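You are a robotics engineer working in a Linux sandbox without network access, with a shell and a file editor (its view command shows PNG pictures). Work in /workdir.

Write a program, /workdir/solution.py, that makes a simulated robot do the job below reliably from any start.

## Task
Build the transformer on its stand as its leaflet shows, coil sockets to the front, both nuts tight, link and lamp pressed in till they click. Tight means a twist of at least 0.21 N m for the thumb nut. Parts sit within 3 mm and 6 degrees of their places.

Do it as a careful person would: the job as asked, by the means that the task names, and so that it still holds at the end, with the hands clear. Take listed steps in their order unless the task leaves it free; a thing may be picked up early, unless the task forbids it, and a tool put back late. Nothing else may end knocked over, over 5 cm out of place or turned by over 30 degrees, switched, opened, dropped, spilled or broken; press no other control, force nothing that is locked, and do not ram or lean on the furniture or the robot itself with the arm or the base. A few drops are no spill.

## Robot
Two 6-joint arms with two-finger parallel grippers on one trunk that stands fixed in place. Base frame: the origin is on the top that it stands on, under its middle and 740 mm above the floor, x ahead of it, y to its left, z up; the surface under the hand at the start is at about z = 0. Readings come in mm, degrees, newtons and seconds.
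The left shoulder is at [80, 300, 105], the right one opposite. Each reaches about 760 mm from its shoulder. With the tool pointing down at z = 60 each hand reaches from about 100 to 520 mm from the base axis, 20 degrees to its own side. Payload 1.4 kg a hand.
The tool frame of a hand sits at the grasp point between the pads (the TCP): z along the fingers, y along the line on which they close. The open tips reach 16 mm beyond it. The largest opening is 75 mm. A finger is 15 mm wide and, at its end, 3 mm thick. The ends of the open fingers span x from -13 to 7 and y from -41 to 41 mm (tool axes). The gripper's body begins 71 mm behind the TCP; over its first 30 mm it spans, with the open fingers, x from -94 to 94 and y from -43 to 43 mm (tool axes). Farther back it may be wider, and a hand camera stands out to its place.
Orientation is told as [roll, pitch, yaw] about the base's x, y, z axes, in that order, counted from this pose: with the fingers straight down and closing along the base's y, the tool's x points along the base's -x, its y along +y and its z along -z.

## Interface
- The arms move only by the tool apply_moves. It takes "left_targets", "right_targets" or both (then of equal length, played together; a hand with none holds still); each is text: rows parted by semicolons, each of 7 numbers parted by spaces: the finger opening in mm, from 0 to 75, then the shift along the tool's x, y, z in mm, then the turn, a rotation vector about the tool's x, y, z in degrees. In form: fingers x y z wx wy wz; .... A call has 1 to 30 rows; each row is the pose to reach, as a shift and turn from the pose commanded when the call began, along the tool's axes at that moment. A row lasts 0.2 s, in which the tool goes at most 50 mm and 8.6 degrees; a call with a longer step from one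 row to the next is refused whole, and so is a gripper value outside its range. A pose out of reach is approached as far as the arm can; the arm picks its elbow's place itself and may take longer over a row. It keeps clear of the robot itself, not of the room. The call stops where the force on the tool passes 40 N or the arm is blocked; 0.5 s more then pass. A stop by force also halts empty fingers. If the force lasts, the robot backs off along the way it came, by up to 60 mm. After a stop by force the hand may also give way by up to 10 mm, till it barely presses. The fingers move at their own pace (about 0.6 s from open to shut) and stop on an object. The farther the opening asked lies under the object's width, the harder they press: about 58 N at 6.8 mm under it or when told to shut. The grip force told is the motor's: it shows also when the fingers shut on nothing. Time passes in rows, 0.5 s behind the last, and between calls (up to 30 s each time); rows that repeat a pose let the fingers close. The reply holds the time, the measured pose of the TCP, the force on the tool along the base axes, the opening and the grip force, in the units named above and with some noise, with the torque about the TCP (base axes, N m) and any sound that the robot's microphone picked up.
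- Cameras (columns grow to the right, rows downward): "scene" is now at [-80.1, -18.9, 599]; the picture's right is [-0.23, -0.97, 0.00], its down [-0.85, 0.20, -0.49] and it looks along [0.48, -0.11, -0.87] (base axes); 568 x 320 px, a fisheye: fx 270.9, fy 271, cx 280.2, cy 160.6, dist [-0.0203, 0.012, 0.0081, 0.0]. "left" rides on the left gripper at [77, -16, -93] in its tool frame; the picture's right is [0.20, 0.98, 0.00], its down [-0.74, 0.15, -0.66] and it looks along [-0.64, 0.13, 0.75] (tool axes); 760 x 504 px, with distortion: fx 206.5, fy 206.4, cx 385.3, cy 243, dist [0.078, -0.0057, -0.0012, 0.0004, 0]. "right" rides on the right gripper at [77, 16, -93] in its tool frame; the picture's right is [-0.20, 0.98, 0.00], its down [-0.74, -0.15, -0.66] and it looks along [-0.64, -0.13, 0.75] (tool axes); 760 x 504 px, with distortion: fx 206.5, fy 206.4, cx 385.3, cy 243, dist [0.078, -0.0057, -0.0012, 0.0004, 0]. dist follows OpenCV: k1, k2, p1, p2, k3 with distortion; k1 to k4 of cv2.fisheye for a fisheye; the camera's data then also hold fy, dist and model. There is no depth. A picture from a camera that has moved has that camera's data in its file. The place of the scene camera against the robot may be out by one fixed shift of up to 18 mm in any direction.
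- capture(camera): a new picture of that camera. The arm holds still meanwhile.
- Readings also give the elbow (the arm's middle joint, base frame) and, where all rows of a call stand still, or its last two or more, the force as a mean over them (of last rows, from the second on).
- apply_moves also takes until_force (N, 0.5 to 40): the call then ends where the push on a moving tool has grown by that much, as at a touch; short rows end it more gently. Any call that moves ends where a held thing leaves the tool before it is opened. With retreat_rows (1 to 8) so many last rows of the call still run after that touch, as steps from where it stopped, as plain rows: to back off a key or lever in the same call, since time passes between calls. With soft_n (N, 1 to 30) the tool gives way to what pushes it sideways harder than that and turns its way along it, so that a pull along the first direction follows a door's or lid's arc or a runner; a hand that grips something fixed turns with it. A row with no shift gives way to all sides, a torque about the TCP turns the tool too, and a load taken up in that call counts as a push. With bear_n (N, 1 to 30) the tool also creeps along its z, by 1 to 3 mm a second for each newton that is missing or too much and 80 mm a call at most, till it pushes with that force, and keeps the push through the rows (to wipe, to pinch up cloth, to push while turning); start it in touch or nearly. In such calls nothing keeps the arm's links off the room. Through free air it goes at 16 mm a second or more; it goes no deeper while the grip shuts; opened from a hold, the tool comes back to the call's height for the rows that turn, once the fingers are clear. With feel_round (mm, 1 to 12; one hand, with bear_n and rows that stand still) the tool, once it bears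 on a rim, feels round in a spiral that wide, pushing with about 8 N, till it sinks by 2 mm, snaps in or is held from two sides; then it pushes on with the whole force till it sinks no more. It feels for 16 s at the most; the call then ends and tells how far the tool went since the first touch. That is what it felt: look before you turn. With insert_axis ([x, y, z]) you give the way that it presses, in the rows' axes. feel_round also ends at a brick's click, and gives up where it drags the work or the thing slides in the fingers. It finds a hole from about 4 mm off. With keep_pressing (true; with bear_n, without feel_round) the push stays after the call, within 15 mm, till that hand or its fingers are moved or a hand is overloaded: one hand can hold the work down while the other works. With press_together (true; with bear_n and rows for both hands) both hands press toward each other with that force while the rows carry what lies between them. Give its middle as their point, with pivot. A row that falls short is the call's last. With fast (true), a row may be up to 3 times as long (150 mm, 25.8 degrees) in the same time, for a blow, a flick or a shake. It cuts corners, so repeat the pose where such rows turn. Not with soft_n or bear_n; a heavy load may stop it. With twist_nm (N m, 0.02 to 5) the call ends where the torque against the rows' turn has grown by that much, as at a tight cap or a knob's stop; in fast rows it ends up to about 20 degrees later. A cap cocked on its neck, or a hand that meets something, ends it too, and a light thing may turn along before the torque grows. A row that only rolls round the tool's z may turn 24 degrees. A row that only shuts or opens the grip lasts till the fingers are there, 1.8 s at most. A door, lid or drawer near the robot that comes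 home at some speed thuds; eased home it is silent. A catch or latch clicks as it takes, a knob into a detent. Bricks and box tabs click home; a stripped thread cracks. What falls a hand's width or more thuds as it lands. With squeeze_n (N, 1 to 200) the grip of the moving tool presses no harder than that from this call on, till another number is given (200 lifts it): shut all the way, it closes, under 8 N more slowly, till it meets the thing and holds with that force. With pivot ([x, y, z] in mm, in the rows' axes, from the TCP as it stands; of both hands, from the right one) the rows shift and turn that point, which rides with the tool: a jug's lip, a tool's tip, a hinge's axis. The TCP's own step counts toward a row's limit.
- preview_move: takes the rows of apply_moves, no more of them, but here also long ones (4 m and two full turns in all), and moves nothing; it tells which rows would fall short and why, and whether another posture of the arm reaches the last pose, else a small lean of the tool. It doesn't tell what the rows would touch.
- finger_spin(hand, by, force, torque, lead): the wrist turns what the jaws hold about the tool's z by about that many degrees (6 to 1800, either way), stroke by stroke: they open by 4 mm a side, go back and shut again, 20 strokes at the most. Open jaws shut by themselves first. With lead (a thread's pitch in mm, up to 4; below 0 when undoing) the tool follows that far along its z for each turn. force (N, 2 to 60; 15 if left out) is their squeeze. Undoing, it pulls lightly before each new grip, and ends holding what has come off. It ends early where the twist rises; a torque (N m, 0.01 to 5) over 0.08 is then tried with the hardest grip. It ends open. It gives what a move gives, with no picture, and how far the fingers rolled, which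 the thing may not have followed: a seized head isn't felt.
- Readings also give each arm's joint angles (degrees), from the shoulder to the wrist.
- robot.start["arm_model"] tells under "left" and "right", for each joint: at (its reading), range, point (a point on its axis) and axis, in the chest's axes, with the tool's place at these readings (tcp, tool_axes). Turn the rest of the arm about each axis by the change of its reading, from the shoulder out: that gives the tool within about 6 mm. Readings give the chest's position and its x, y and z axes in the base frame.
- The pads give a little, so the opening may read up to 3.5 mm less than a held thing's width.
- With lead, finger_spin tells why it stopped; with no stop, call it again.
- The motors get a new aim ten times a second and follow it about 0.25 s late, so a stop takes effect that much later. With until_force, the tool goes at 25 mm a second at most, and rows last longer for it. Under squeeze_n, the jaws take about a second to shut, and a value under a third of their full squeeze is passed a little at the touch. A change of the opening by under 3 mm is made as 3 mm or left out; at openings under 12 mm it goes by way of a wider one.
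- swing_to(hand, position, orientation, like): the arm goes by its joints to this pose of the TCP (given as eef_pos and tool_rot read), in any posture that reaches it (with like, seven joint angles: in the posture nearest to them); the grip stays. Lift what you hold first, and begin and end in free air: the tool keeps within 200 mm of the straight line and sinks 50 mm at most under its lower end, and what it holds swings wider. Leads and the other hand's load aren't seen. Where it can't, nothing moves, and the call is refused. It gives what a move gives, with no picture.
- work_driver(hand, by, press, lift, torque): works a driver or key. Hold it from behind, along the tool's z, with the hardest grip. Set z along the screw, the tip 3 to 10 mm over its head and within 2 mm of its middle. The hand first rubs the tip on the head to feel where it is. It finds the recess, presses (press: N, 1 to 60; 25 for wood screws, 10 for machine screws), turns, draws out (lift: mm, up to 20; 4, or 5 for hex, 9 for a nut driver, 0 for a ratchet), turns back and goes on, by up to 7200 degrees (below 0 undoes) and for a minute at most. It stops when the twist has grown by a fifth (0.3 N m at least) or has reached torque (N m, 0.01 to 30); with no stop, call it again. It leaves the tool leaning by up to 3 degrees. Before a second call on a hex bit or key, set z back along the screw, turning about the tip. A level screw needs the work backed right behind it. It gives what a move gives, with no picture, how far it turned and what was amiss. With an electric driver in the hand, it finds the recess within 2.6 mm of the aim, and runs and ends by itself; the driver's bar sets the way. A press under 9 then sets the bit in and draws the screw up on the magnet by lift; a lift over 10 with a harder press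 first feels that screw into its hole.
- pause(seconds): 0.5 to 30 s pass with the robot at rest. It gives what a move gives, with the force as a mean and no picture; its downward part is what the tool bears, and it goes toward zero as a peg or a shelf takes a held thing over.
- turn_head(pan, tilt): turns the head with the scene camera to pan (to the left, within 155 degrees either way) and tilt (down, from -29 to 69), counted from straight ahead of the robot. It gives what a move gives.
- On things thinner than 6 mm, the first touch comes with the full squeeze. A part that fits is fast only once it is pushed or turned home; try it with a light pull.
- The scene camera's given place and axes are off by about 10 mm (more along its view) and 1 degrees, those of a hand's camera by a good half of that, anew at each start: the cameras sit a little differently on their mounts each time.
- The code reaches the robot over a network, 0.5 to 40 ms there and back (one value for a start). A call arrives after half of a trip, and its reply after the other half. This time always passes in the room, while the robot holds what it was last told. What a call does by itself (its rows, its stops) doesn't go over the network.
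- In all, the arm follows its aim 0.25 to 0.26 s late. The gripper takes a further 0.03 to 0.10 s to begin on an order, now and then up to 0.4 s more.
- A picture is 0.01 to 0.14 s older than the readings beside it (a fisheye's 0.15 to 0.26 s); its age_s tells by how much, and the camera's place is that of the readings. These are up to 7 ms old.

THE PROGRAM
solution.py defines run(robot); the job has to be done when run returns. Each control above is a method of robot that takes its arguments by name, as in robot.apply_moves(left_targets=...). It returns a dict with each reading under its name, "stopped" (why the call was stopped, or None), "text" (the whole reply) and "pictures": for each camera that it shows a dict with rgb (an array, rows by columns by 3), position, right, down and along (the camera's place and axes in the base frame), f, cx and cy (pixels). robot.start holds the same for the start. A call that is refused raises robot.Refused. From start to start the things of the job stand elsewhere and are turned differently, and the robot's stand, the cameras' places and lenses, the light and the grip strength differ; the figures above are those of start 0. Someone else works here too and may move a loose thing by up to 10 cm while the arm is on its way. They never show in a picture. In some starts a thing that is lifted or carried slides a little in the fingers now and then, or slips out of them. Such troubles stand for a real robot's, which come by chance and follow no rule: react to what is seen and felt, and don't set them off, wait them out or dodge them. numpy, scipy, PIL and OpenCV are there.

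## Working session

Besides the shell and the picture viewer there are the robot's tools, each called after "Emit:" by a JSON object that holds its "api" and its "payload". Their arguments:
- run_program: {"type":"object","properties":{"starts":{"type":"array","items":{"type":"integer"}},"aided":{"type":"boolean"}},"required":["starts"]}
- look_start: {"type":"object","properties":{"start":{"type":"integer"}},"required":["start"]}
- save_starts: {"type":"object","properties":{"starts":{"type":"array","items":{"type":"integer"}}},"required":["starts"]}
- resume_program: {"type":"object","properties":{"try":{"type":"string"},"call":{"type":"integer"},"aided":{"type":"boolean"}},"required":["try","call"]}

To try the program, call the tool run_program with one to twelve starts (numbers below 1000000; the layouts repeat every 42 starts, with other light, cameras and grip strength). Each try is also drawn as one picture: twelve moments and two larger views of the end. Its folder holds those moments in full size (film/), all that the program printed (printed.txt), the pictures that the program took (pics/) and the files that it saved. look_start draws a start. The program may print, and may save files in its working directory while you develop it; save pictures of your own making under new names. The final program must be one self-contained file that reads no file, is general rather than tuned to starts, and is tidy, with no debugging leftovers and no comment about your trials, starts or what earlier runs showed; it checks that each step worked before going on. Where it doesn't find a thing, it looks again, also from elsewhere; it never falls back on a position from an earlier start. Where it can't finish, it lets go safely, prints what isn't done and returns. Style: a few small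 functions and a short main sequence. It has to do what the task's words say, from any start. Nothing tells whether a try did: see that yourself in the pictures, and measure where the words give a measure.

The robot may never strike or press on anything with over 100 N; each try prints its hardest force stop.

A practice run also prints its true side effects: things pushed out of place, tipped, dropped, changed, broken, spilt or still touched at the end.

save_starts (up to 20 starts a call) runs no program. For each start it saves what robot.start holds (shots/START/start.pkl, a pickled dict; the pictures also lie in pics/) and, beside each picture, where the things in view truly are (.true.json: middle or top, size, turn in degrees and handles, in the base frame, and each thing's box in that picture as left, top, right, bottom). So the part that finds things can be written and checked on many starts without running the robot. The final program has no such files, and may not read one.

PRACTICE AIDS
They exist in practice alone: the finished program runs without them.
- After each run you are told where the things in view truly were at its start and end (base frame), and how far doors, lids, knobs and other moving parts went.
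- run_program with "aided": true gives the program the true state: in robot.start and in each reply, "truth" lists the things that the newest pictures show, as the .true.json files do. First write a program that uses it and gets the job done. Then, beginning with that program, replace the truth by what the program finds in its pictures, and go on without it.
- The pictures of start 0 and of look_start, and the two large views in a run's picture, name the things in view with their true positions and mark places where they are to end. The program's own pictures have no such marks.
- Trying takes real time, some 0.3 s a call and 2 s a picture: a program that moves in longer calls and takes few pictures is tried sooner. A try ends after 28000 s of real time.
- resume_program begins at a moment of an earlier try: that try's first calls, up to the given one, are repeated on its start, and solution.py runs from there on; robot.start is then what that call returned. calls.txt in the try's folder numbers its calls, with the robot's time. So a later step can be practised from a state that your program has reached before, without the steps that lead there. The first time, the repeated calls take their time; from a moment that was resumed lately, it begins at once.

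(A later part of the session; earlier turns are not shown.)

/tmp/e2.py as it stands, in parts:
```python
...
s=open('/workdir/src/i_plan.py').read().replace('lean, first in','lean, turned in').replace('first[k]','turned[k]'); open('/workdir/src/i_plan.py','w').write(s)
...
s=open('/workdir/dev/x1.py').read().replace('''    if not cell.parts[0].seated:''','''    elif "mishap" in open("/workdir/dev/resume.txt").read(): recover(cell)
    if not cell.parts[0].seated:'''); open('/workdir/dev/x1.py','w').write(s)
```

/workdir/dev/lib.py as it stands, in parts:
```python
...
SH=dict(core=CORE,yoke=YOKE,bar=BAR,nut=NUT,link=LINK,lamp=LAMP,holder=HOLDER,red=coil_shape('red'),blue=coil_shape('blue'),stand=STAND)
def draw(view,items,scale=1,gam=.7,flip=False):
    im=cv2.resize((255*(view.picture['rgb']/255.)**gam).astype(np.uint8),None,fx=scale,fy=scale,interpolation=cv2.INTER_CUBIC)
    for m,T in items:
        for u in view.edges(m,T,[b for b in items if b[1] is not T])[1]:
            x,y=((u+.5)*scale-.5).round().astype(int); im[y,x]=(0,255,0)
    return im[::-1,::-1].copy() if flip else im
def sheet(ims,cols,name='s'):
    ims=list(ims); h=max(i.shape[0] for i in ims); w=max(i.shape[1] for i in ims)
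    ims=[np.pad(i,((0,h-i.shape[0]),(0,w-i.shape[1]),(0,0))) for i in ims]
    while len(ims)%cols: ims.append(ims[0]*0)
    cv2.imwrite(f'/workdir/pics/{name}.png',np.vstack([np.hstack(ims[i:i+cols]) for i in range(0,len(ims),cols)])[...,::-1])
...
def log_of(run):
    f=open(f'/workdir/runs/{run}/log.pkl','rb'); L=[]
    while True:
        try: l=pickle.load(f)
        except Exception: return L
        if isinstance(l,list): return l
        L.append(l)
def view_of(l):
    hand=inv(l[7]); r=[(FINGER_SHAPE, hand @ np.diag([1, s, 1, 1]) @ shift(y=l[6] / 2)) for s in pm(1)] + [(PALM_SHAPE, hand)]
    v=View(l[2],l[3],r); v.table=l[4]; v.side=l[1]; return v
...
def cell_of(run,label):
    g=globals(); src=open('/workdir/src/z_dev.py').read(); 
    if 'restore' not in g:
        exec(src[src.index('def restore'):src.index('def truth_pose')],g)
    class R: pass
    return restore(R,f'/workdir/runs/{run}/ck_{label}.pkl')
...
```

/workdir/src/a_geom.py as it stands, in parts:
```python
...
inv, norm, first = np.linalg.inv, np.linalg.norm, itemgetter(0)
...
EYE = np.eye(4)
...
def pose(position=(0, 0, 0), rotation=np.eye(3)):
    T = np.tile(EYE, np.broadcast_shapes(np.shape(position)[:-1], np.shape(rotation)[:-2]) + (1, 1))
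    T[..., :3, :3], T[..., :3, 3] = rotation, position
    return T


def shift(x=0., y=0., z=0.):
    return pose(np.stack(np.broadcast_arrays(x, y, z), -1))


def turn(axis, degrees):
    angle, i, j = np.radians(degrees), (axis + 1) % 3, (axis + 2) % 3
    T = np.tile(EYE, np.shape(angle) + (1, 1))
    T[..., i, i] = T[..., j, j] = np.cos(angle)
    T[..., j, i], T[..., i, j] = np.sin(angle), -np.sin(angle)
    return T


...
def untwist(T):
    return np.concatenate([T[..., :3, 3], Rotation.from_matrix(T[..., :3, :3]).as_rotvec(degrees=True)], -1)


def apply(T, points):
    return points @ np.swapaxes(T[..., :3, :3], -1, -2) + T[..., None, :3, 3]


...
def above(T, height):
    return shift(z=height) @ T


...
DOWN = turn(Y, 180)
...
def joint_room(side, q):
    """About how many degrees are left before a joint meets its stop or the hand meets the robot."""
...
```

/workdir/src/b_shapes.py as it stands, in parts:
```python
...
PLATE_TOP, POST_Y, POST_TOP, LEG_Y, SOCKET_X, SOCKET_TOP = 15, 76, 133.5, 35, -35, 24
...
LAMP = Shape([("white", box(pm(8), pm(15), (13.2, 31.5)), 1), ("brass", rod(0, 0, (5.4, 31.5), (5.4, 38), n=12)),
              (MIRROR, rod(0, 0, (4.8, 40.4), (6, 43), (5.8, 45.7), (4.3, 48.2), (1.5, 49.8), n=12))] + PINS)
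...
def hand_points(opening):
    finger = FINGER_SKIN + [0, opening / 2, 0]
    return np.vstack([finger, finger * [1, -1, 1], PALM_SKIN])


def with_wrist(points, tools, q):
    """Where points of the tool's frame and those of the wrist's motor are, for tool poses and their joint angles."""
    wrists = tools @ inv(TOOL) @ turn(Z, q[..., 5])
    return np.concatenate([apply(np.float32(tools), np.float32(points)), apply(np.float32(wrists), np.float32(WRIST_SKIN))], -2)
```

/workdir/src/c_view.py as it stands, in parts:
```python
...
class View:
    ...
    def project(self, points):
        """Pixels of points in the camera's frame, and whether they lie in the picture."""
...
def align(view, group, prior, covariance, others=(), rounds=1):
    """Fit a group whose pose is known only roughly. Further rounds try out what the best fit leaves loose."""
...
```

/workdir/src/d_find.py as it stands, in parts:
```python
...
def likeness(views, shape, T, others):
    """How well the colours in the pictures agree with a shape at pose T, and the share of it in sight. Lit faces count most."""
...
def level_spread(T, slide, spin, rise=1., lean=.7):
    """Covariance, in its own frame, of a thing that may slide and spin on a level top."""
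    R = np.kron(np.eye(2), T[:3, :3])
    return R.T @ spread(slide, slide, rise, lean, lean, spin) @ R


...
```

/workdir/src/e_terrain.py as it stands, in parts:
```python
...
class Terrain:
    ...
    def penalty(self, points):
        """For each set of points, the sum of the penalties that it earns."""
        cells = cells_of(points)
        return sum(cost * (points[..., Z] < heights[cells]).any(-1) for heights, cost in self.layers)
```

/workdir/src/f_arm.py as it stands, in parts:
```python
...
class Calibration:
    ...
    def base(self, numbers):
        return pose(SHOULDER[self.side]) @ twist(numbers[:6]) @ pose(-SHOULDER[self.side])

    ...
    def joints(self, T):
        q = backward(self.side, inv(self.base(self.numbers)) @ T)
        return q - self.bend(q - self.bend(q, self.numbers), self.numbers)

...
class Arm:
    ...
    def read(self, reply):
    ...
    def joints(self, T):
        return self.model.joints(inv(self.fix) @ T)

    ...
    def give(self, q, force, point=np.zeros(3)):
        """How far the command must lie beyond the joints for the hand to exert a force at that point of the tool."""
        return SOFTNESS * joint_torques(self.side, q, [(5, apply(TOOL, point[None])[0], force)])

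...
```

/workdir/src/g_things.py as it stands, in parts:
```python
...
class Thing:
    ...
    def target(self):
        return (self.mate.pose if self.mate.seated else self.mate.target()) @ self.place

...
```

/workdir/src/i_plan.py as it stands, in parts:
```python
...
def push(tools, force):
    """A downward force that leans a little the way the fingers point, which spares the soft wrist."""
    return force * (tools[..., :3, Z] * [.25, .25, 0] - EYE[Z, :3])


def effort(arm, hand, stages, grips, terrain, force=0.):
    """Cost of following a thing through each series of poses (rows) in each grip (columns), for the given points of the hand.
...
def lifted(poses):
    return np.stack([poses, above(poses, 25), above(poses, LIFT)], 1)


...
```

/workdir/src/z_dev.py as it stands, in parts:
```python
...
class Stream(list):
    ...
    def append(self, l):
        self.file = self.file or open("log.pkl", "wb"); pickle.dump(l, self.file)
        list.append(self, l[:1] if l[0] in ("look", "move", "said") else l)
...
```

View /workdir/runs/027_start10/film.png

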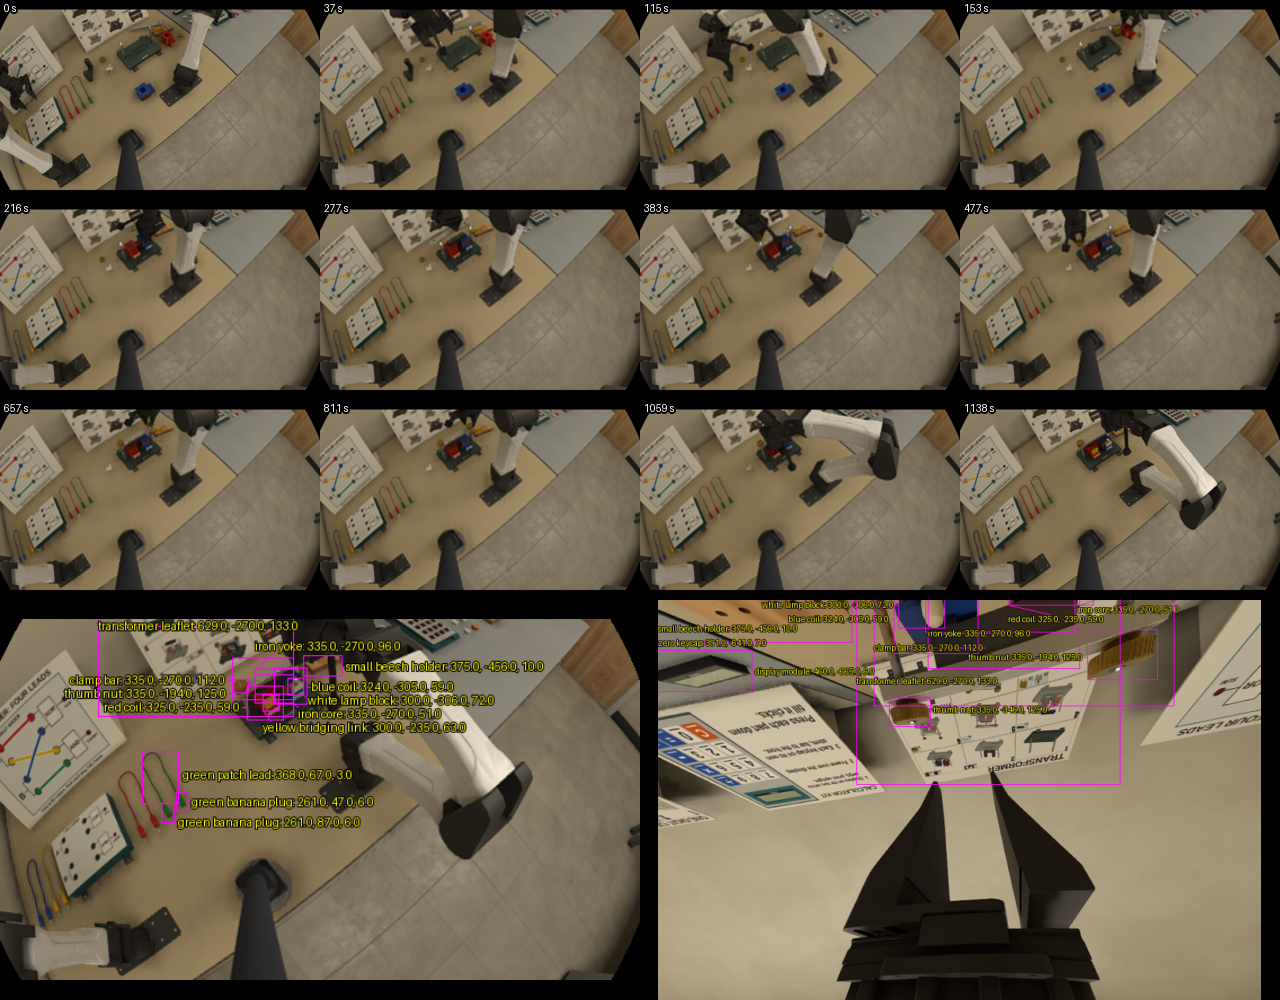

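```bash
cd /workdir; export OMP_NUM_THREADS=1 OPENBLAS_NUM_THREADS=1; cat > dev/z27.py <<'E'
exec(open('/workdir/dev/lib.py').read())
cell=cell_of('027_start10','mishap747'); plug=cell.parts[-1]; arm=cell.arms['right']; print(cell.arms.keys(), cell.stand.pose[:3,3], arm.model.base(arm.model.numbers)[:3,3])
tips, opening, top = np.array([6., 0, 16]), 19, plug.shape.solids[0][1][:, Z].max()
yaws, tilts = np.mgrid[-36:37:6, 20:65:2.5].reshape(2, -1)
grips, terrain = shift(-1, 0, top) @ turn(Z, yaws) @ turn(Y, -tilts) @ DOWN @ pose(-tips), cell.terrain(plug)
tools=lifted(plug.target()[None])[0][None]@grips[:,None]
q=arm.model.joints(tools)
room=joint_room('right',q); qp=q[:,:1]+arm.give(q[:,:1],push(tools[:,:1],24))
print('room');print(room.min(1).reshape(13,-1).round().astype(int)); print('push room');print(joint_room('right',qp).reshape(13,-1).round().astype(int))
print(terrain.penalty(with_wrist(hand_points(19),tools[:,:2],q[:,:2])).max(1).reshape(13,-1))
k=6*18+7; print(tilts[k],q[k],qp[k],room[k])
E
python dev/z27.py; grep -h "pressing" runs/02[57]_start{6,10,18,21,3,7,35,33,40,15,11}/notes.txt
```

```text
dict_keys(['right']) [ 327.01 -272.86    0.  ] [ 0.23 -1.   -4.14]
room
[[24 26 27 29 30 32 33 35 36 36 34 32 31 29 27 26 24 23]
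 [25 27 29 31 32 34 36 35 33 32 31 30 28 26 25 23 21 19]
 [26 28 30 32 34 32 30 28 27 26 25 24 23 22 22 20 18 16]
 [27 29 31 31 28 26 24 22 21 19 18 17 16 16 15 15 15 14]
 [27 30 29 26 24 22 19 17 15 14 12 11 10 10  9  9  9  9]
 [28 28 26 23 20 18 15 13 11  9  8  7  6  5  5  5  4  4]
 [28 26 23 21 18 15 13 11  8  6  5  3  2  2  1  1  1  1]
 [28 25 22 20 17 14 12  9  7  5  4  2  1  1  0  0  0  0]
 [27 25 23 20 17 15 12 10  8  6  5  3  2  2  2  2  1  1]
 [27 27 24 22 19 17 15 13 11  9  8  6  6  5  5  5  5  4]
 [26 28 27 24 22 20 18 16 15 13 12 11 10 10 10 10 10  9]
 [25 26 28 28 26 24 23 21 20 19 18 17 16 16 16 16 16 16]
 [24 25 26 28 29 30 28 27 26 25 24 23 23 23 23 23 23 23]]
push room
[[ 31  32  32  31  28  26  23  21  19  17  15  14  13   9   6   4   2   0]
 [ 32  31  28  25  22  19  16  13  11   9   7   5   5   3  -1  -4  -7  -8]
 [ 29  26  22  19  15  12   9   6   3   1  -1  -2  -3  -3  -7 -10 -13 -15]
 [ 25  21  17  14  10   6   3  -1  -4  -6  -8  -9 -10  -9 -10 -15 -19 -22]
 [ 21  17  13   9   5   1  -3  -6 -10 -12 -14 -15 -15 -13 -12 -17 -22 -27]
 [ 18  14  10   6   1  -3  -7 -11 -15 -18 -20 -20 -19 -17 -13 -18 -23 -28]
 [ 16  12   8   3  -1  -6 -10 -15 -19 -22 -25 -25 -23 -19 -15 -17 -22 -27]
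 [ 15  11   7   2  -2  -7 -12 -16 -21 -25 -28 -29 -26 -22 -17 -16 -21 -26]
 [ 16  11   7   3  -2  -6 -11 -15 -20 -24 -27 -29 -27 -23 -19 -15 -20 -24]
 [ 17  13   9   5   1  -4  -8 -12 -16 -19 -22 -24 -24 -22 -19 -15 -17 -20]
 [ 19  16  12   8   4   1  -3  -6 -10 -13 -15 -17 -17 -17 -15 -13 -13 -15]
 [ 23  19  16  12   9   6   3   0  -3  -5  -7  -8  -9  -9  -9  -7  -8 -10]
 [ 26  24  21  18  15  12  10   7   5   3   2   1   0   0   1   0  -3  -4]]
[[1040 1040 1040 1040 1040 1040 1040 1040 1040   40   40   40   40   40   40   40   40   40]
 [1040 1040 1040 1040 1040 1040 1040 1040 1040   40   40   40   40   40   40   40   40   40]
 [1040 1040 1040 1040 1040 1040 1040 1040 1040   40   40   40   40   10   10   10   10   10]
 [1040 1040 1040 1040 1040 1040 1040 1040   40   40   10   10   10   10   10   10   10   10]
 [1040 1040 1040 1040 1040 1040 1040   40   40   10   10   10   10   10   10   10   10   10]
 [1040 1040 1040 1040 1040 1040 1040   40   10   10   10   10   10   10   10   10   10   10]
 [1040 1040 1040 1040 1040 1040   40   10   10   10   10   10   10   10   10   10   10   10]
 [1040 1040 1040 1040 1040 1040 1040   40   10   10   10   10   10   10   10   10   10   10]
 [1040 1040 1040 1040 1040 1040 1040   40   40   10   10   10   10   10   10   10   10   10]
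 [1040 1040 1040 1040 1040 1040 1040 1040   40   40   10   10   10   10   10   10   10   10]
 [1040 1040 1040 1040 1040 1040 1040 1040 1040   40   40   40   40   10   10   10   10   10]
 [1040 1040 1040 1040 1040 1040 1040 1040 1040   40   40   40   40   40   40   40   40   40]
 [1040 1040 1040 1040 1040 1040 1040 1040 1040   40   40   40   40   40   40   40   40   40]]
37.5 [[ -2.85 -36.03 140.74  35.82  -2.73  -0.9 ]
 [ -2.86 -35.77 134.96  41.35  -2.74  -0.9 ]
 [ -2.87 -35.15 130.14  45.54  -2.74  -0.91]] [[ -2.84 -32.53 146.25  47.63  -2.04  -1.05]] [10.53 16.68 23.02]
pressing link 19.11291975900916 right -18.0 40.0
pressing lamp 66.58013489292188 right -24.0 42.5
pressing link 19.65751611469847 right -18.0 40.0
pressing lamp inf right -24.0 25.0
pressing lamp inf right -24.0 25.0
pressing lamp inf right -24.0 25.0
pressing lamp inf right -24.0 25.0
pressing lamp inf right -24.0 25.0
pressing lamp inf right -24.0 25.0
pressing link 12.368762291102584 right 0.0 37.5
pressing lamp 16.552150673069594 right -6.0 40.0
pressing link 12.367518376385513 right 0.0 35.0
pressing lamp 12.291850695281642 right 0.0 37.5
pressing link 12.374418998474603 right 0.0 35.0
pressing lamp 12.303037387462158 right 0.0 37.5
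pressing link 19.06578883467644 right -18.0 40.0
pressing lamp 65.24714529132538 right -24.0 40.0
pressing link 12.304892990860981 right 0.0 35.0
pressing lamp 12.084801005168417 right 0.0 35.0
pressing link 12.506201425946024 right 0.0 35.0
pressing lamp 12.321717752917818 right 0.0 37.5
pressing link 12.35461615737912 right 0.0 37.5
pressing lamp 16.23324600025935 right -6.0 40.0
pressing link 12.250216377444152 right 0.0 35.0
pressing lamp 12.258179907133636 right 0.0 37.5
pressing link 12.468285759593055 right 0.0 35.0
pressing lamp 12.79362622828948 right 0.0 35.0
pressing lamp 12.79362622828948 right 0.0 35.0
pressing lamp 12.79362622828948 right 0.0 35.0
pressing lamp 12.79362622828948 right 0.0 35.0
pressing lamp 12.79362622828948 right 0.0 35.0
pressing lamp 12.79362622828948 right 0.0 35.0
pressing link 12.51178312389385 right 0.0 35.0
pressing lamp 13.539856409462391 right 0.0 37.5
```

```bash
cd /workdir; export OMP_NUM_THREADS=1 OPENBLAS_NUM_THREADS=1; cat > dev/z27.py <<'E'
exec(open('/workdir/dev/lib.py').read())
import os
xs=[]
for r in sorted(glob.glob('/workdir/runs/02[57]_start*')):
    try: c=cell_of(os.path.basename(r),'survey')
    except Exception as e: continue
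    a=c.arms['right']; s=(inv(a.model.base(a.model.numbers))@c.stand.pose)
    print(os.path.basename(r), s[:3,3], untwist(s)[5].round(1), end=' | ')
print()
cell=cell_of('027_start10','mishap747'); plug=cell.parts[-1]; arm=cell.arms['right']
tips, opening, top = np.array([6., 0, 16]), 19, plug.shape.solids[0][1][:, Z].max()
yaws, tilts = np.mgrid[-36:37:6, 25:60:2.5].reshape(2, -1)
grips, terrain = shift(-1, 0, top) @ turn(Z, yaws) @ turn(Y, -tilts) @ DOWN @ pose(-tips), cell.terrain(plug)
n0=arm.model.numbers.copy()
for lean in (.25,.35,.45):
  def push(tools, force): return force * (tools[..., :3, Z] * [lean, lean, 0] - EYE[Z, :3])
  for dx in (0,5,10,15):
    out=[]
    for dy in (-15,-8,0,8,15):
        arm.model.numbers=n0+np.r_[dx,dy,np.zeros(22)]
        c=effort(arm, hand_points(opening), lifted(plug.target()[None]), grips, terrain, 24)[0] + (yaws / 8) ** 2
        k=c.argmin(); out.append(f'{c[k]:4.0f} {yaws[k]:4.0f} {tilts[k]:.0f}')
    print(lean,dx,' | '.join(out))
E
python dev/z27.py; grep -h -A12 "pressing lamp 6" runs/025_start*/notes.txt runs/027_start*/notes.txt| grep "^press"
```

```text
025_start1 [ 338.5  -274.63   -5.12] -0.3 | 025_start11 [ 283.54 -118.58   -1.45] 0.1 | 025_start15 [328.83 -67.18  -1.64] 0.4 | 025_start18 [ 332.61 -164.95   -4.42] 0.2 | 025_start21 [344.18 -74.63  -7.09] -0.0 | 025_start3 [338.02 -66.62  -5.23] 0.1 | 025_start33 [343.89 -66.58  -4.99] 0.3 | 025_start35 [328.93 -69.09  -2.4 ] 0.2 | 025_start4 [333.86 -70.51  -3.55] -0.1 | 025_start40 [ 334.38 -166.77   -3.34] 0.1 | 025_start7 [ 327.31 -264.92   -5.69] 0.4 | 025_start8 [336.78 -68.87  -3.15] 0.0 | 027_start0 [326.12 -61.74  -2.05] 0.6 | 027_start10 [ 326.66 -272.34   -0.9 ] -0.4 | 027_start11 [ 283.31 -118.95   -1.62] 0.1 | 027_start12 [ 325.43 -119.02   -1.26] -0.2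 | 027_start13 [327.32 -65.82  -1.67] 0.0 | 027_start14 [ 313.66 -166.64    2.92] 0.3 | 027_start16 [328.95 -72.77  -0.16] -0.4 | 027_start17 [319.28 -67.93   2.69] -0.0 | 027_start2 [332.11 -66.39  -4.25] 0.2 | 027_start5 [325.5  -70.52  -1.46] -0.5 | 027_start6 [ 337.79 -266.03   -6.77] 0.1 | 027_start9 [327.95 -74.34   1.34] -0.7 | 
0.25 0   61  -30 42 |   63  -30 42 |   65  -30 42 |   67  -36 42 |   68  -36 42
0.25 5   62  -30 42 |   64  -30 42 |   66  -36 42 |   68  -36 42 |   70  -36 42
0.25 10   63  -30 42 |   65  -30 42 |   67  -36 42 |   69  -36 42 |   71  -36 42
0.25 15   64  -30 42 |   67  -30 42 |   68  -36 42 |   70  -36 42 |   73  -36 42
0.35 0   60  -30 42 |   62  -30 42 |   64  -30 42 |   66  -30 42 |   67  -36 42
0.35 5   61  -30 42 |   63  -30 42 |   65  -30 42 |   67  -36 42 |   68  -36 42
0.35 10   62  -30 42 |   64  -30 42 |   67  -36 42 |   68  -36 42 |   70  -36 42
0.35 15   63  -30 42 |   65  -30 42 |   67  -36 42 |   69  -36 42 |   71  -36 42
0.45 0   40  -24 52 |   42  -24 52 |   62  -30 42 |   64  -30 42 |   66  -30 42
0.45 5   60  -30 42 |   62  -30 42 |   63  -30 42 |   66  -30 42 |   67  -36 42
0.45 10   61  -30 42 |   63  -30 42 |   65  -30 42 |   67  -36 42 |   68  -36 42
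0.45 15   62  -30 42 |   64  -30 42 |   66  -30 42 |   68  -36 42 |   70  -36 42
pressing lamp 65.24714529132538 right -24.0 40.0
press 6 [-1.81  0.22 -0.66  0.09 -0.15  0.31] [2.0, 0.5, 6.4]
press 9 [-2.17  0.63 -1.46  0.24  0.    0.17] [-0.6, 0.0, 7.9]
press 12 [-3.25  0.95 -2.85  0.29  0.43  0.22] [1.1, -1.0, 9.2]
press 15 [-4.07  1.5  -4.74  0.43  0.69  0.35] [-0.8, 2.1, 10.9]
press 18 [-5.32  1.51 -6.43  0.55  1.08  0.27] [1.2, 0.9, 13.3]
pressing lamp 66.58013489292188 right -24.0 42.5
press 6 [1.28 1.12 0.12 0.26 0.12 0.12] [0.6, 2.3, 7.5]
press 9 [ 1.27  1.22 -1.3   0.42  0.28 -0.01] [-0.9, 2.3, 8.9]
press 12 [ 0.39  1.52 -3.18  0.66  0.27  0.09] [0.7, 1.5, 12.3]
press 15 [ 0.2   1.46 -4.18  0.73  0.25 -0.1 ] [-0.5, 0.4, 12.9]
press 18 [-1.15  1.43 -5.48  0.52  0.68 -0.16] [-3.3, -1.6, 13.7]
press 21 [-1.61  1.57 -5.89  0.56  0.77 -0.14] [-0.4, 0.2, 18.4]
press 24 [-3.05  0.8  -7.25  0.37  1.07 -0.23] [-1.8, -0.9, 19.4]
```

```bash
cd /workdir; for s in 0 2 13 14 17; do echo == $s; grep -A14 "inserted lamp" runs/027_start$s/notes.txt | cut -c1-130; done; grep -A40 "inserted lamp" runs/027_start17/notes.txt | tail -26 | cut -c1-130
```

```text
== 0
inserted lamp 0
look 94 right 0.47 473 fix [ 0.47 -0.21 -0.06]
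track lamp 0.33 29 -0.11 [-0.85 -0.36 -1.06  0.18 -0.17 -0.66]
mishap the lamp is not seen to sit in its place
ck mishap818 818
look 95 left 0.49 181 fix [ 0.01 -0.23 -0.03]
track lamp 0.54 45 0.42 [-1.28  0.44 -0.13 -0.14 -0.23 -0.07]
seated lamp [-1.28  0.44 -0.13 -0.14 -0.23 -0.07]
pressing lamp 12.29145698230622 right 0.0 37.5
look 96 right 0.52 613 fix [ 0.13  0.24 -0.17]
settle 0 [-0.74  0.2  -0.3 ]
look 97 right 0.51 599 fix [0.08 0.24 0.08]
settle 0 [-0.04  0.27  0.36]
press 6 [-0.83  1.05 -0.46  0.07  0.13  0.02] [0.7, -0.3, 7.6]
press 9 [-1.23  1.52 -1.37  0.06  0.03  0.13] [-0.3, -2.1, 8.9]
== 2
inserted lamp 0
look 94 right 0.47 462 fix [ 0.68 -0.86  0.12]
track lamp 0.34 30 0.14 [ 0.93 -0.47 -1.    0.27  0.06 -0.31]
mishap the lamp is not seen to sit in its place
ck mishap874 874
look 95 right 0.44 481 fix [0.04 0.3  0.04]
track lamp 0.78 76 0.5 [-1.71 -0.55 -0.43  0.63 -0.92  0.24]
seated lamp [-1.71 -0.55 -0.43  0.63 -0.92  0.24]
pressing lamp 12.303989690859215 right 0.0 37.5
look 96 right 0.52 638 fix [-0.06 -0.04  0.11]
settle 0 [-0.91  1.18  1.36]
look 97 right 0.52 638 fix [-0.3  -0.07 -0.02]
settle 2 [ 0.39 -0.2   0.09]
press 6 [-0.87  0.99  0.18  0.32  0.23  0.02] [-1.1, -2.4, 4.6]
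press 9 [-1.38  1.45 -0.54  0.25  0.53  0.06] [-0.7, -0.2, 9.1]
== 13
inserted lamp 0
look 114 right 0.46 469 fix [0.42 0.14 0.04]
track lamp 0.32 28 0.2 [ 1.92  0.23 -1.34  0.2   0.08 -0.  ]
mishap the lamp is not seen to sit in its place
ck mishap917 917
look 115 right 0.39 356 fix [0. 0. 0.]
track lamp 0.57 48 0.29 [-0.02  0.63 -0.24  0.07 -0.08 -0.31]
seated lamp [-0.02  0.63 -0.24  0.07 -0.08 -0.31]
pressing lamp 12.070972525958169 right 0.0 35.0
look 116 right 0.51 630 fix [-0.33 -0.15 -0.21]
settle 0 [0.52 0.05 1.09]
look 117 right 0.49 623 fix [-0.1  -0.42 -0.17]
settle 0 [ 0.04  0.35 -0.87]
press 6 [-0.04  0.49 -0.14  0.21  0.13 -0.28] [-0.7, 0.4, 7.7]
press 9 [-0.63  1.04 -0.65  0.21  0.13 -0.14] [-1.6, -2.4, 7.5]
== 14
inserted lamp 0
look 99 right 0.44 487 fix [ 0.36 -0.14  0.19]
track lamp 0.34 35 -0.06 [-3.29  0.12 -1.5   0.06 -0.39 -1.02]
mishap the lamp is not seen to sit in its place
ck mishap740 740
look 100 right 0.47 462 fix [-0.79  0.15 -0.17]
track lamp 0.58 47 0.33 [-1.01 -0.82 -0.24  0.44 -0.34 -0.35]
seated lamp [-1.01 -0.82 -0.24  0.44 -0.34 -0.35]
pressing lamp 17.801525343742064 right 0.0 37.5
look 101 right 0.48 600 fix [-0.01  0.33  0.16]
settle 0 [-0.19 -1.42  0.89]
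look 102 right 0.48 571 fix [ 0.02  0.07 -0.4 ]
settle 0 [-0.02  0.37 -0.35]
press 6 [-2.06  0.37 -0.88  0.35  0.58  0.15] [1.1, 1.7, 6.3]
press 9 [-2.91  0.22 -1.77  0.43  0.67  0.08] [1.0, 1.3, 8.5]
== 17
inserted lamp 0
look 95 right 0.47 481 fix [0.16 0.02 0.39]
track lamp 0.29 26 -0.07 [-0.89 -0.37 -0.7   0.07 -0.1  -0.74]
mishap the lamp is not seen to sit in its place
ck mishap756 756
look 96 right 0.43 383 fix [-0.32 -0.05 -0.05]
track lamp 0.46 47 0.08 [-1.34 -1.71 -0.22  0.11 -0.18 -1.22]
find lamp 0.0 None 0
look 97 right 0.55 531 fix [-0.28  0.13 -0.16]
find lamp 0.0 None 0
look 98 right 0.51 355 fix [-0.06  0.21 -0.26]
find lamp 0.0 None 0
look 99 left 0.46 446 fix [-0.07 -0.47  0.21]
find lamp 0.0 None 0
look 100 left 0.43 490 fix [-0.4  -0.12 -0.23]
find lamp 0.16 [ 248.83 -380.71   15.11] 0
look 101 right 0.00 0 fix [0. 0. 0.]
find lamp 0.05 [501.25  86.91  15.03] 0
look 102 right 0.51 584 fix [-0.72 -0.32 -0.25]
find lamp 0.02 [ 459.61 -379.22   15.14] 0
look 103 right 0.49 188 fix [0.27 0.19 0.13]
find lamp 0.01 [534.88 309.16  15.44] 0
look 104 left 0.52 571 fix [ 0.1   0.03 -0.03]
find lamp 0.01 [534.88 309.16  15.44] 0
look 105 right 0.52 572 fix [-0.16  0.2   0.17]
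find lamp 0.05 [  42.7  -352.7    14.97] 0
look 106 right 0.51 493 fix [-0.3   0.4  -0.31]
find lamp 0.05 [  42.7  -352.7    14.97] 0
look 107 right 0.46 534 fix [-0.06  0.32 -0.4 ]
find lamp 0.05 [  42.7  -352.7    14.97] 0
look 108 left 0.58 420 fix [-0.2  -0.04 -0.35]
mishap the lamp is nowhere in sight
ck mishap793 793
look 109 right 0.46 407 fix [-0.5   0.06  0.  ]
track lamp 0.46 41 0.37 [-1.49 -2.   -0.13  0.02 -0.34 -0.23]
seated lamp [-1.49 -2.   -0.13  0.02 -0.34 -0.23]
pressing lamp 12.259818102037075 right 0.0 37.5
look 110 right 0.53 642 fix [-0.02  0.42 -0.05]
settle 0 [0.05 1.11 2.04]
look 111 right 0.52 630 fix [0.07 0.3  0.15]
settle 4 [-0.43 -0.93 -0.5 ]
```

```bash
cd /workdir; export OMP_NUM_THREADS=1 OPENBLAS_NUM_THREADS=1; cat > dev/z28.py <<'E'
exec(open('/workdir/dev/lib.py').read())
name={'core':'core','red coil':'red','blue coil':'blue','yoke':'yoke','clamp bar':'bar','left nut':'nut','right nut':'nut'}
ims=[]
for run,k in [('027_start17',95),('027_start17',96),('027_start17',109),('027_start0',94),('027_start14',99),('027_start13',114)]:
    L=log_of(run); l=[l for l in L if l[0]=='look'][k]; v=view_of(l); d=dict(l[12])
    T=above(d['blue coil']@shift(SOCKET_X,0,SOCKET_TOP-13.2),3); d['lamp']=T
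    items=[(SH[name.get(n,n)],T) for n,T in d.items()]
    uv=v.project(apply(inv(v.pose)@T,LAMP.middle[None]))[0][0].astype(int)
    for its in ([],items):
        im=np.pad(draw(v,its,4),((200,200),(200,200),(0,0))); ims.append(im[uv[1]*4+40:uv[1]*4+360,uv[0]*4+40:uv[0]*4+360])
sheet(ims,4)
E
python dev/z28.py
```

```text
(no output)
```

View /workdir/pics/s.png

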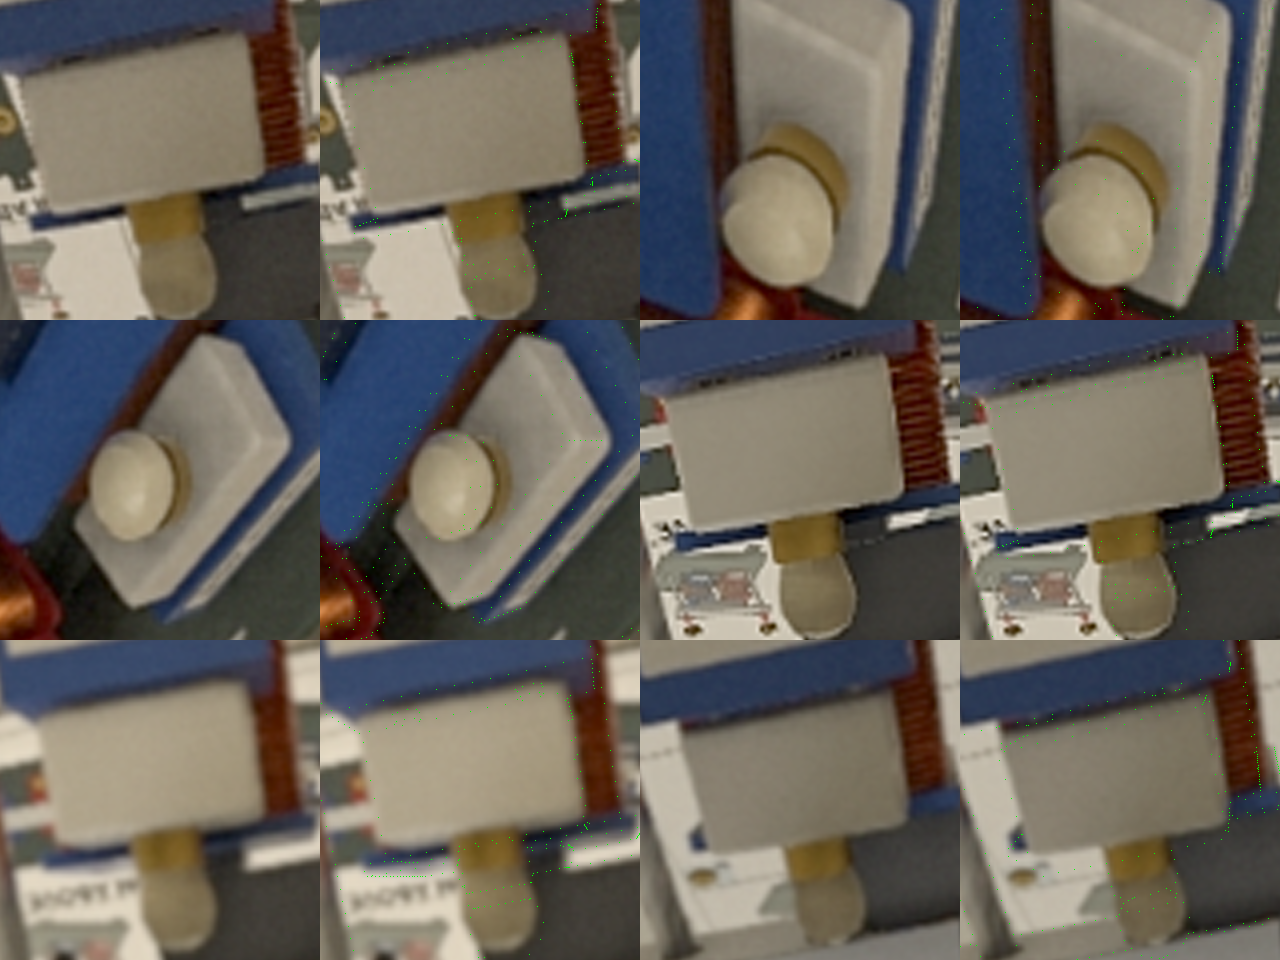

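```bash
cd /workdir; export OMP_NUM_THREADS=1 OPENBLAS_NUM_THREADS=1; cat > dev/z29.py <<'E'
exec(open('/workdir/dev/lib.py').read())
import os
name={'core':'core','red coil':'red','blue coil':'blue','yoke':'yoke','clamp bar':'bar','left nut':'nut','right nut':'nut'}
for r in sorted(glob.glob('/workdir/runs/027_start*')):
    L=log_of(os.path.basename(r)); state=0; out=[[],[]]
    for l in L:
        if l[0]=='inserted': state={'link':1,'lamp':2}.get(l[1],0)
        if l[0]=='look' and state and not l[11] and l[8]:
            v=view_of(l); d=dict(l[12]); d.pop('lamp',None)
            T=above(d['blue coil']@shift(SOCKET_X,0,SOCKET_TOP-13.2),4)
            others=[(SH[name.get(n,n)],G) for n,G in d.items()]
            fit=align(v,[(LAMP,EYE)],T,level_spread(T,2.5,2.5,2.5/3,25/LAMP.reach),others)
            a,s=likeness([v],LAMP,fit.pose,others)
            if s>.5 and len(out[state-1])<5: out[state-1].append(f'{fit.share:.2f}/{a:.2f}')
    print(r[-8:],'absent',*out[0],'present',*out[1])
E
python dev/z29.py
```

```text
7_start0 absent 0.33/-0.13 0.31/-0.19 0.35/-0.19 0.38/-0.20 present 0.29/-0.09 0.55/0.42 0.51/0.09 0.42/0.06
_start10 absent 0.28/-0.22 0.32/-0.20 0.31/-0.22 0.14/-0.19 0.32/-0.19 present 0.56/0.17
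_start11 absent 0.26/-0.20 0.32/-0.20 0.28/-0.19 present 0.72/0.42 0.59/0.17 0.59/0.18
_start12 absent 0.22/-0.12 0.37/-0.19 0.32/-0.20 present 0.45/0.05 0.60/0.30 0.57/0.27
_start13 absent 0.23/-0.18 0.21/-0.19 0.27/-0.19 0.29/-0.18 present 0.31/0.10 0.58/0.14 0.52/0.12
_start14 absent 0.27/-0.21 0.29/-0.19 0.24/-0.19 present 0.32/-0.08 0.58/0.33 0.61/0.27 0.52/0.25
_start16 absent 0.31/-0.19 0.25/-0.18 present 0.51/0.38 0.53/0.15 0.47/0.09
_start17 absent 0.29/-0.20 0.27/-0.19 0.29/-0.18 present 0.29/-0.07 0.44/0.52 0.49/0.25 0.47/-0.10 0.52/0.52
7_start2 absent 0.27/-0.23 0.33/-0.19 0.26/-0.19 0.24/-0.19 0.23/-0.20 present 0.34/0.13 0.81/0.51 0.59/0.22 0.58/0.27
7_start5 absent 0.38/-0.22 0.37/-0.18 0.35/-0.17 present 0.41/0.31 0.59/0.12 0.51/0.10
7_start6 absent 0.36/-0.23 0.34/-0.20 0.31/-0.22 present 0.43/0.21 0.52/0.21 0.52/0.18
7_start9 absent 0.30/-0.13 0.38/-0.19 0.42/-0.19 present 0.52/0.10 0.58/0.24 0.51/0.14
```

```bash
cd /workdir; grep -n "find core" runs/027_start14/notes.txt; grep -n -B3 -A3 "mishap" runs/027_start17/notes.txt | head -50 | cut -c1-150; grep -n "^tight\|^turning" runs/027_start16/notes.txt;  awk '/^tight right nut 0.45 4 0.51/{c++} c>=1' runs/027_start16/notes.txt | head -90 | cut -c1-150
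```

```text
16:find core 0.33 [184.98 -90.47  -0.03] 0
18:find core 0.17 [185.75 -90.77  -0.58] 1
20:find core 0.16 [185.35 -89.91  -1.19] 2
22:find core 0.16 [185.35 -89.91  -1.19] 2
24:find core 0.16 [185.35 -89.91  -1.19] 2
26:find core 0.16 [185.35 -89.91  -1.19] 2
28:find core 0.16 [185.35 -89.91  -1.19] 2
30:find core 0.16 [185.35 -89.91  -1.19] 2
44:find core 0 None 0
46:find core 0.44 [185.69 -91.08   0.05] 0
58-inserted core 0
59-look 22 left 0.51 256 fix [ 0.11 -0.2  -0.07]
60-track core 0.32 58 1.0 [-0.43  0.   -0.14  0.02  0.04  0.29]
61:mishap the core is not seen to sit in its place
62:ck mishap64 64
63-look 23 left 0.42 247 fix [-0.2  -0.19  0.27]
64-track core 0.46 125 0.92 [-0.26 -0.48 -0.52 -0.15 -0.04  0.18]
65-seated core [-0.26 -0.48 -0.52 -0.15 -0.04  0.18]
--
123-plan blue coil 12.0 right 0 [-1.    0.    0.    0.    0.26 -0.97  0.    0.   42.  ] 0.0 True
124-look 35 right 0.54 22 fix [0. 0. 0.]
125-track blue coil 0.05 16 -0.15 [ 6.71 -1.39  0.18  0.04  0.17  0.12]
126:mishap the blue coil is not where it was
127:ck mishap121 121
128-find blue coil 0.47 [283.81 154.02  -0.16] 0
129-plan blue coil 22.0 right 0 [-1.    0.    0.    0.    0.26 -0.97  0.    0.   42.  ] 0.0 True
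130-look 36 right 0.00 0 fix [0. 0. 0.]
--
608-inserted lamp 0
609-look 95 right 0.47 481 fix [0.16 0.02 0.39]
610-track lamp 0.29 26 -0.07 [-0.89 -0.37 -0.7   0.07 -0.1  -0.74]
611:mishap the lamp is not seen to sit in its place
612:ck mishap756 756
613-look 96 right 0.43 383 fix [-0.32 -0.05 -0.05]
614-track lamp 0.46 47 0.08 [-1.34 -1.71 -0.22  0.11 -0.18 -1.22]
615-find lamp 0.0 None 0
--
636-look 107 right 0.46 534 fix [-0.06  0.32 -0.4 ]
637-find lamp 0.05 [  42.7  -352.7    14.97] 0
638-look 108 left 0.58 420 fix [-0.2  -0.04 -0.35]
639:mishap the lamp is nowhere in sight
640:ck mishap793 793
641-look 109 right 0.46 407 fix [-0.5   0.06  0.  ]
642-track lamp 0.46 41 0.37 [-1.49 -2.   -0.13  0.02 -0.34 -0.23]
643-seated lamp [-1.49 -2.   -0.13  0.02 -0.34 -0.23]
434:turning left nut 23.186946012702926 right [-0.97  0.26 -0.    0.07  0.25 -0.97 -1.14 -4.25 24.92]
529:turning right nut 15.546562687286677 right [-0.87  0.5  -0.    0.13  0.22 -0.97 -2.2  -3.81 24.92]
619:tight right nut 0.12 78 0.15
648:tight left nut 0.12 102 0.18
655:tight right nut 0.45 4 0.46
681:tight left nut 0.45 40 0.5
688:tight right nut 0.45 4 0.65
703:tight left nut 0.45 10 0.54
718:tight right nut 0.45 10 0.59
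725:tight left nut 0.45 4 0.55
732:tight right nut 0.45 4 0.51
803:tight left nut 0.45 126 0.51
817:tight right nut 0.45 8 0.46
824:tight left nut 0.45 4 0.56
tight right nut 0.45 4 0.51
look 105 right 0.67 363 fix [-0.05  0.1   0.11]
settle 0 [ 1.18 -0.59 -1.19]
settle 3 [0.6  0.43 0.3 ]
stroke 40.285714285714285 -0.03 [-1.01  1.35  0.03  0.3   0.17 -0.04] 40.3 True
stroke 1.7142857142857153 -0.14 [ 0.4  -1.01  3.63  0.03 -0.21 -0.04] 39.5 True
stroke 3.7142857142857153 -0.03 [-1.84 -2.5   6.03  0.1  -0.14 -0.07] 0.0 False
stroke 5.714285714285715 -0.06 [-1.39 -2.86  6.52  0.29 -0.38 -0.05] 0.0 False
stroke 7.714285714285715 -0.1 [-0.91 -2.88  6.42  0.24 -0.37 -0.24] 0.0 False
stroke 9.714285714285715 -0.04 [-0.67 -2.91  6.51  0.29 -0.38 -0.15] 0.0 False
stroke 11.714285714285715 -0.01 [-0.38 -2.94  6.41  0.25 -0.36 -0.24] 0.0 False
stroke 13.714285714285715 -0.03 [ 0.07 -2.98  6.42  0.19 -0.42 -0.04] 0.0 False
stroke 15.714285714285715 -0.06 [ 0.34 -3.01  6.51  0.25 -0.43 -0.2 ] 0.0 False
stroke 17.714285714285715 -0.07 [ 0.26 -2.87  6.1   0.24 -0.3   0.21] 0.0 False
stroke 19.714285714285715 -0.05 [ 0.85 -2.79  6.32  0.17 -0.49 -0.29] 0.0 False
stroke 21.714285714285715 -0.03 [ 1.11 -2.72  6.61  0.24 -0.49 -0.33] 0.0 False
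stroke 23.714285714285715 -0.01 [ 1.63 -2.77  6.63  0.19 -0.54 -0.16] 0.0 False
stroke 25.714285714285715 -0.02 [ 1.49 -2.75  6.62  0.2  -0.42 -0.03] 0.0 False
stroke 27.714285714285715 -0.06 [ 1.63 -2.71  6.41  0.27 -0.4   0.32] 0.0 False
stroke 29.714285714285715 -0.02 [ 1.94 -2.6   6.41  0.37 -0.4   0.04] 0.0 False
stroke 31.714285714285715 0.0 [ 2.47 -2.67  6.32  0.43 -0.49  0.09] 0.0 False
stroke 33.714285714285715 -0.05 [ 2.71 -2.5   6.42  0.42 -0.46 -0.06] 0.0 False
stroke 35.714285714285715 -0.06 [ 2.92 -2.26  6.32  0.51 -0.43  0.15] 0.0 False
stroke 37.714285714285715 -0.06 [ 3.2  -2.11  6.42  0.61 -0.43 -0.01] 0.0 False
stroke 39.714285714285715 -0.02 [ 3.74 -2.08  6.14  0.6  -0.48 -0.23] 0.0 False
stroke 41.714285714285715 -0.03 [ 3.43 -1.94  6.03  0.53 -0.31 -0.04] 0.0 False
stroke 43.714285714285715 -0.03 [ 4.24 -1.64  6.36  0.68 -0.51 -0.22] 0.0 False
stroke 45.714285714285715 -0.05 [ 4.16 -1.6   6.06  0.58 -0.41  0.15] 0.0 False
stroke 47.714285714285715 -0.06 [ 4.75 -1.44  6.18  0.68 -0.49 -0.08] 0.0 False
stroke 49.714285714285715 -0.05 [ 4.81 -0.95  6.09  0.57 -0.5  -0.08] 0.0 False
stroke 51.714285714285715 -0.03 [ 4.66 -0.7   6.12  0.44 -0.59 -0.  ] 0.0 False
stroke 53.714285714285715 -0.04 [ 4.97 -0.52  6.08  0.59 -0.87 -0.14] 0.0 False
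stroke 55.714285714285715 -0.05 [ 4.49 -0.42  6.25  0.74 -0.63  0.27] 0.0 False
stroke 57.714285714285715 -0.03 [ 4.36 -0.32  6.35  0.67 -0.54  0.18] 0.0 False
stroke 59.714285714285715 0.01 [ 4.75 -0.16  6.17  0.69 -0.57 -0.23] 0.0 False
stroke 61.714285714285715 -0.04 [ 5.18  0.1   6.1   0.79 -0.61 -0.16] 0.0 False
stroke 63.714285714285715 -0.05 [ 5.52  0.31  6.23  0.68 -0.69 -0.39] 0.0 False
stroke 65.71428571428572 -0.04 [ 5.48  0.36  6.13  0.7  -0.6  -0.18] 0.0 False
stroke 67.71428571428572 -0.03 [ 5.64  0.5   6.14  0.82 -0.53  0.06] 0.0 False
stroke 69.71428571428572 -0.01 [ 5.82  0.82  6.16  0.96 -0.47 -0.11] 0.0 False
stroke 71.71428571428572 -0.02 [ 5.73  0.92  6.27  0.87 -0.44 -0.1 ] 0.0 False
stroke 73.71428571428572 -0.02 [ 5.66  1.07  6.07  0.9  -0.34 -0.04] 0.0 False
stroke 75.71428571428572 -0.04 [ 5.63  1.19  5.99  0.84 -0.31 -0.46] 0.0 False
stroke 77.71428571428572 -0.01 [ 5.69  1.26  6.21  0.71 -0.36 -0.15] 0.0 False
stroke 79.71428571428572 -0.05 [ 5.8   1.52  6.02  0.83 -0.27  0.08] 0.0 False
stroke 34.71428571428572 -0.16 [ 7.37  0.85  7.36  1.31 -1.54 -0.75] 39.9 True
stroke 36.71428571428572 -0.05 [-0.59  1.05  6.92  1.02  0.49  0.39] 0.0 False
stroke 38.71428571428572 -0.03 [-0.22  0.91  6.84  0.9   0.46  0.32] 0.0 False
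stroke 40.71428571428572 -0.04 [-0.12  0.85  6.94  1.    0.48  0.32] 0.0 False
stroke 42.71428571428572 -0.05 [-0.7   0.8   6.91  0.97  0.73  0.13] 0.0 False
stroke 44.71428571428572 0.02 [-0.9   0.97  7.19  0.92  0.2   0.28] 0.0 False
stroke 46.71428571428572 -0.09 [-0.84  0.9   7.09  0.94  0.25  0.32] 0.0 False
stroke 48.71428571428572 -0.04 [-1.03  0.76  7.08  0.98  0.4   0.18] 0.0 False
stroke 50.71428571428572 -0.02 [-1.12  0.78  7.1   1.07  0.33  0.18] 0.0 False
stroke 52.71428571428572 -0.03 [-1.36  0.66  6.99  1.12  0.49  0.28] 0.0 False
stroke 54.71428571428572 -0.04 [-1.27  0.65  6.99  1.14  0.55  0.22] 0.0 False
stroke 56.71428571428572 -0.03 [-0.89  0.65  6.93  0.99  0.37  0.22] 0.0 False
stroke 58.71428571428572 -0.02 [-1.19  0.5   7.03  0.69  0.44  0.55] 0.0 False
stroke 60.71428571428572 0.0 [-1.1   0.43  6.94  0.73  0.51  0.27] 0.0 False
stroke 62.71428571428572 -0.05 [-1.54  0.21  6.84  0.76  0.59  0.28] 0.0 False
stroke 64.71428571428572 -0.07 [-1.72  0.06  6.83  0.83  0.76  0.14] 0.0 False
stroke 66.71428571428572 -0.04 [-1.91 -0.11  6.71  0.89  0.94  0.2 ] 0.0 False
stroke 68.71428571428572 -0.03 [-1.79 -0.09  6.66  0.71  0.69  0.33] 0.0 False
stroke 70.71428571428572 -0.05 [-1.96 -0.35  6.67  0.53  0.75  0.37] 0.0 False
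stroke 72.71428571428572 -0.05 [-2.   -0.47  6.68  0.32  0.72  0.43] 0.0 False
stroke 74.71428571428572 -0.05 [-2.65 -0.99  6.3   0.22  0.66  0.4 ] 0.0 False
stroke 76.71428571428572 -0.03 [-2.66 -1.01  6.32  0.32  0.64  0.51] 0.0 False
stroke 78.71428571428572 -0.07 [-2.57 -1.16  6.24  0.09  0.53  0.48] 0.0 False
stroke 33.71428571428572 -0.16 [-7.15 -2.76 -6.97 -1.32  1.41  0.58] 39.9 True
stroke 35.71428571428572 0.33 [-1.19 -3.52 -7.21 -1.53  0.24  1.99] 27.0 False
stroke 37.71428571428572 0.51 [-0.74 -3.91 -7.59 -1.63  0.13  3.38] 27.0 False
tight left nut 0.45 126 0.51
look 106 right 0.66 639 fix [-0.07  0.22 -0.01]
settle 0 [ 0.28 -0.59 -0.86]
settle 3 [0.58 0.17 0.22]
stroke 29.28571428571429 0.01 [-1.33 -0.24  0.62  0.06  0.17  0.15] 39.9 True
stroke 35.714285714285715 -0.01 [ 0.16  0.41  0.42  0.22 -0.04  0.09] 39.9 True
stroke 42.142857142857146 -0.01 [ 0.36 -1.13 -0.42 -0.32  0.08  0.24] 39.5 True
stroke 3.5714285714285765 -0.15 [ 0.89 -0.17 -1.38 -0.18  0.05 -0.38] 39.9 True
stroke 10.000000000000005 0.0 [ 0.04  0.98 -0.14  0.07  0.02 -0.04] 39.5 True
stroke 16.428571428571434 -0.04 [-0.63  0.16  0.27 -0.12 -0.05  0.35] 40.3 True
stroke 18.428571428571434 -0.09 [ 0.21 -0.73  0.14  0.12  0.03 -0.34] 27.0 False
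stroke 20.428571428571434 0.06 [ 0.1  -0.89 -0.06  0.1   0.1   0.36] 27.0 False
stroke 22.428571428571434 0.27 [ 0.17 -1.08  0.05  0.06 -0.03  1.37] 26.6 False
stroke 24.428571428571434 0.46 [ 0.34 -1.24  0.06 -0.07 -0.11  2.65] 26.6 False
tight right nut 0.45 8 0.46
look 107 right 0.68 383 fix [ 0.13 -0.19 -0.37]
settle 0 [ 0.35  0.32 -1.16]
settle 1 [ 0.75  0.43 -0.39]
stroke 37.71428571428572 -0.07 [-1.05 -1.44 -0.5  -0.29  0.06  0.06] 39.5 True
```

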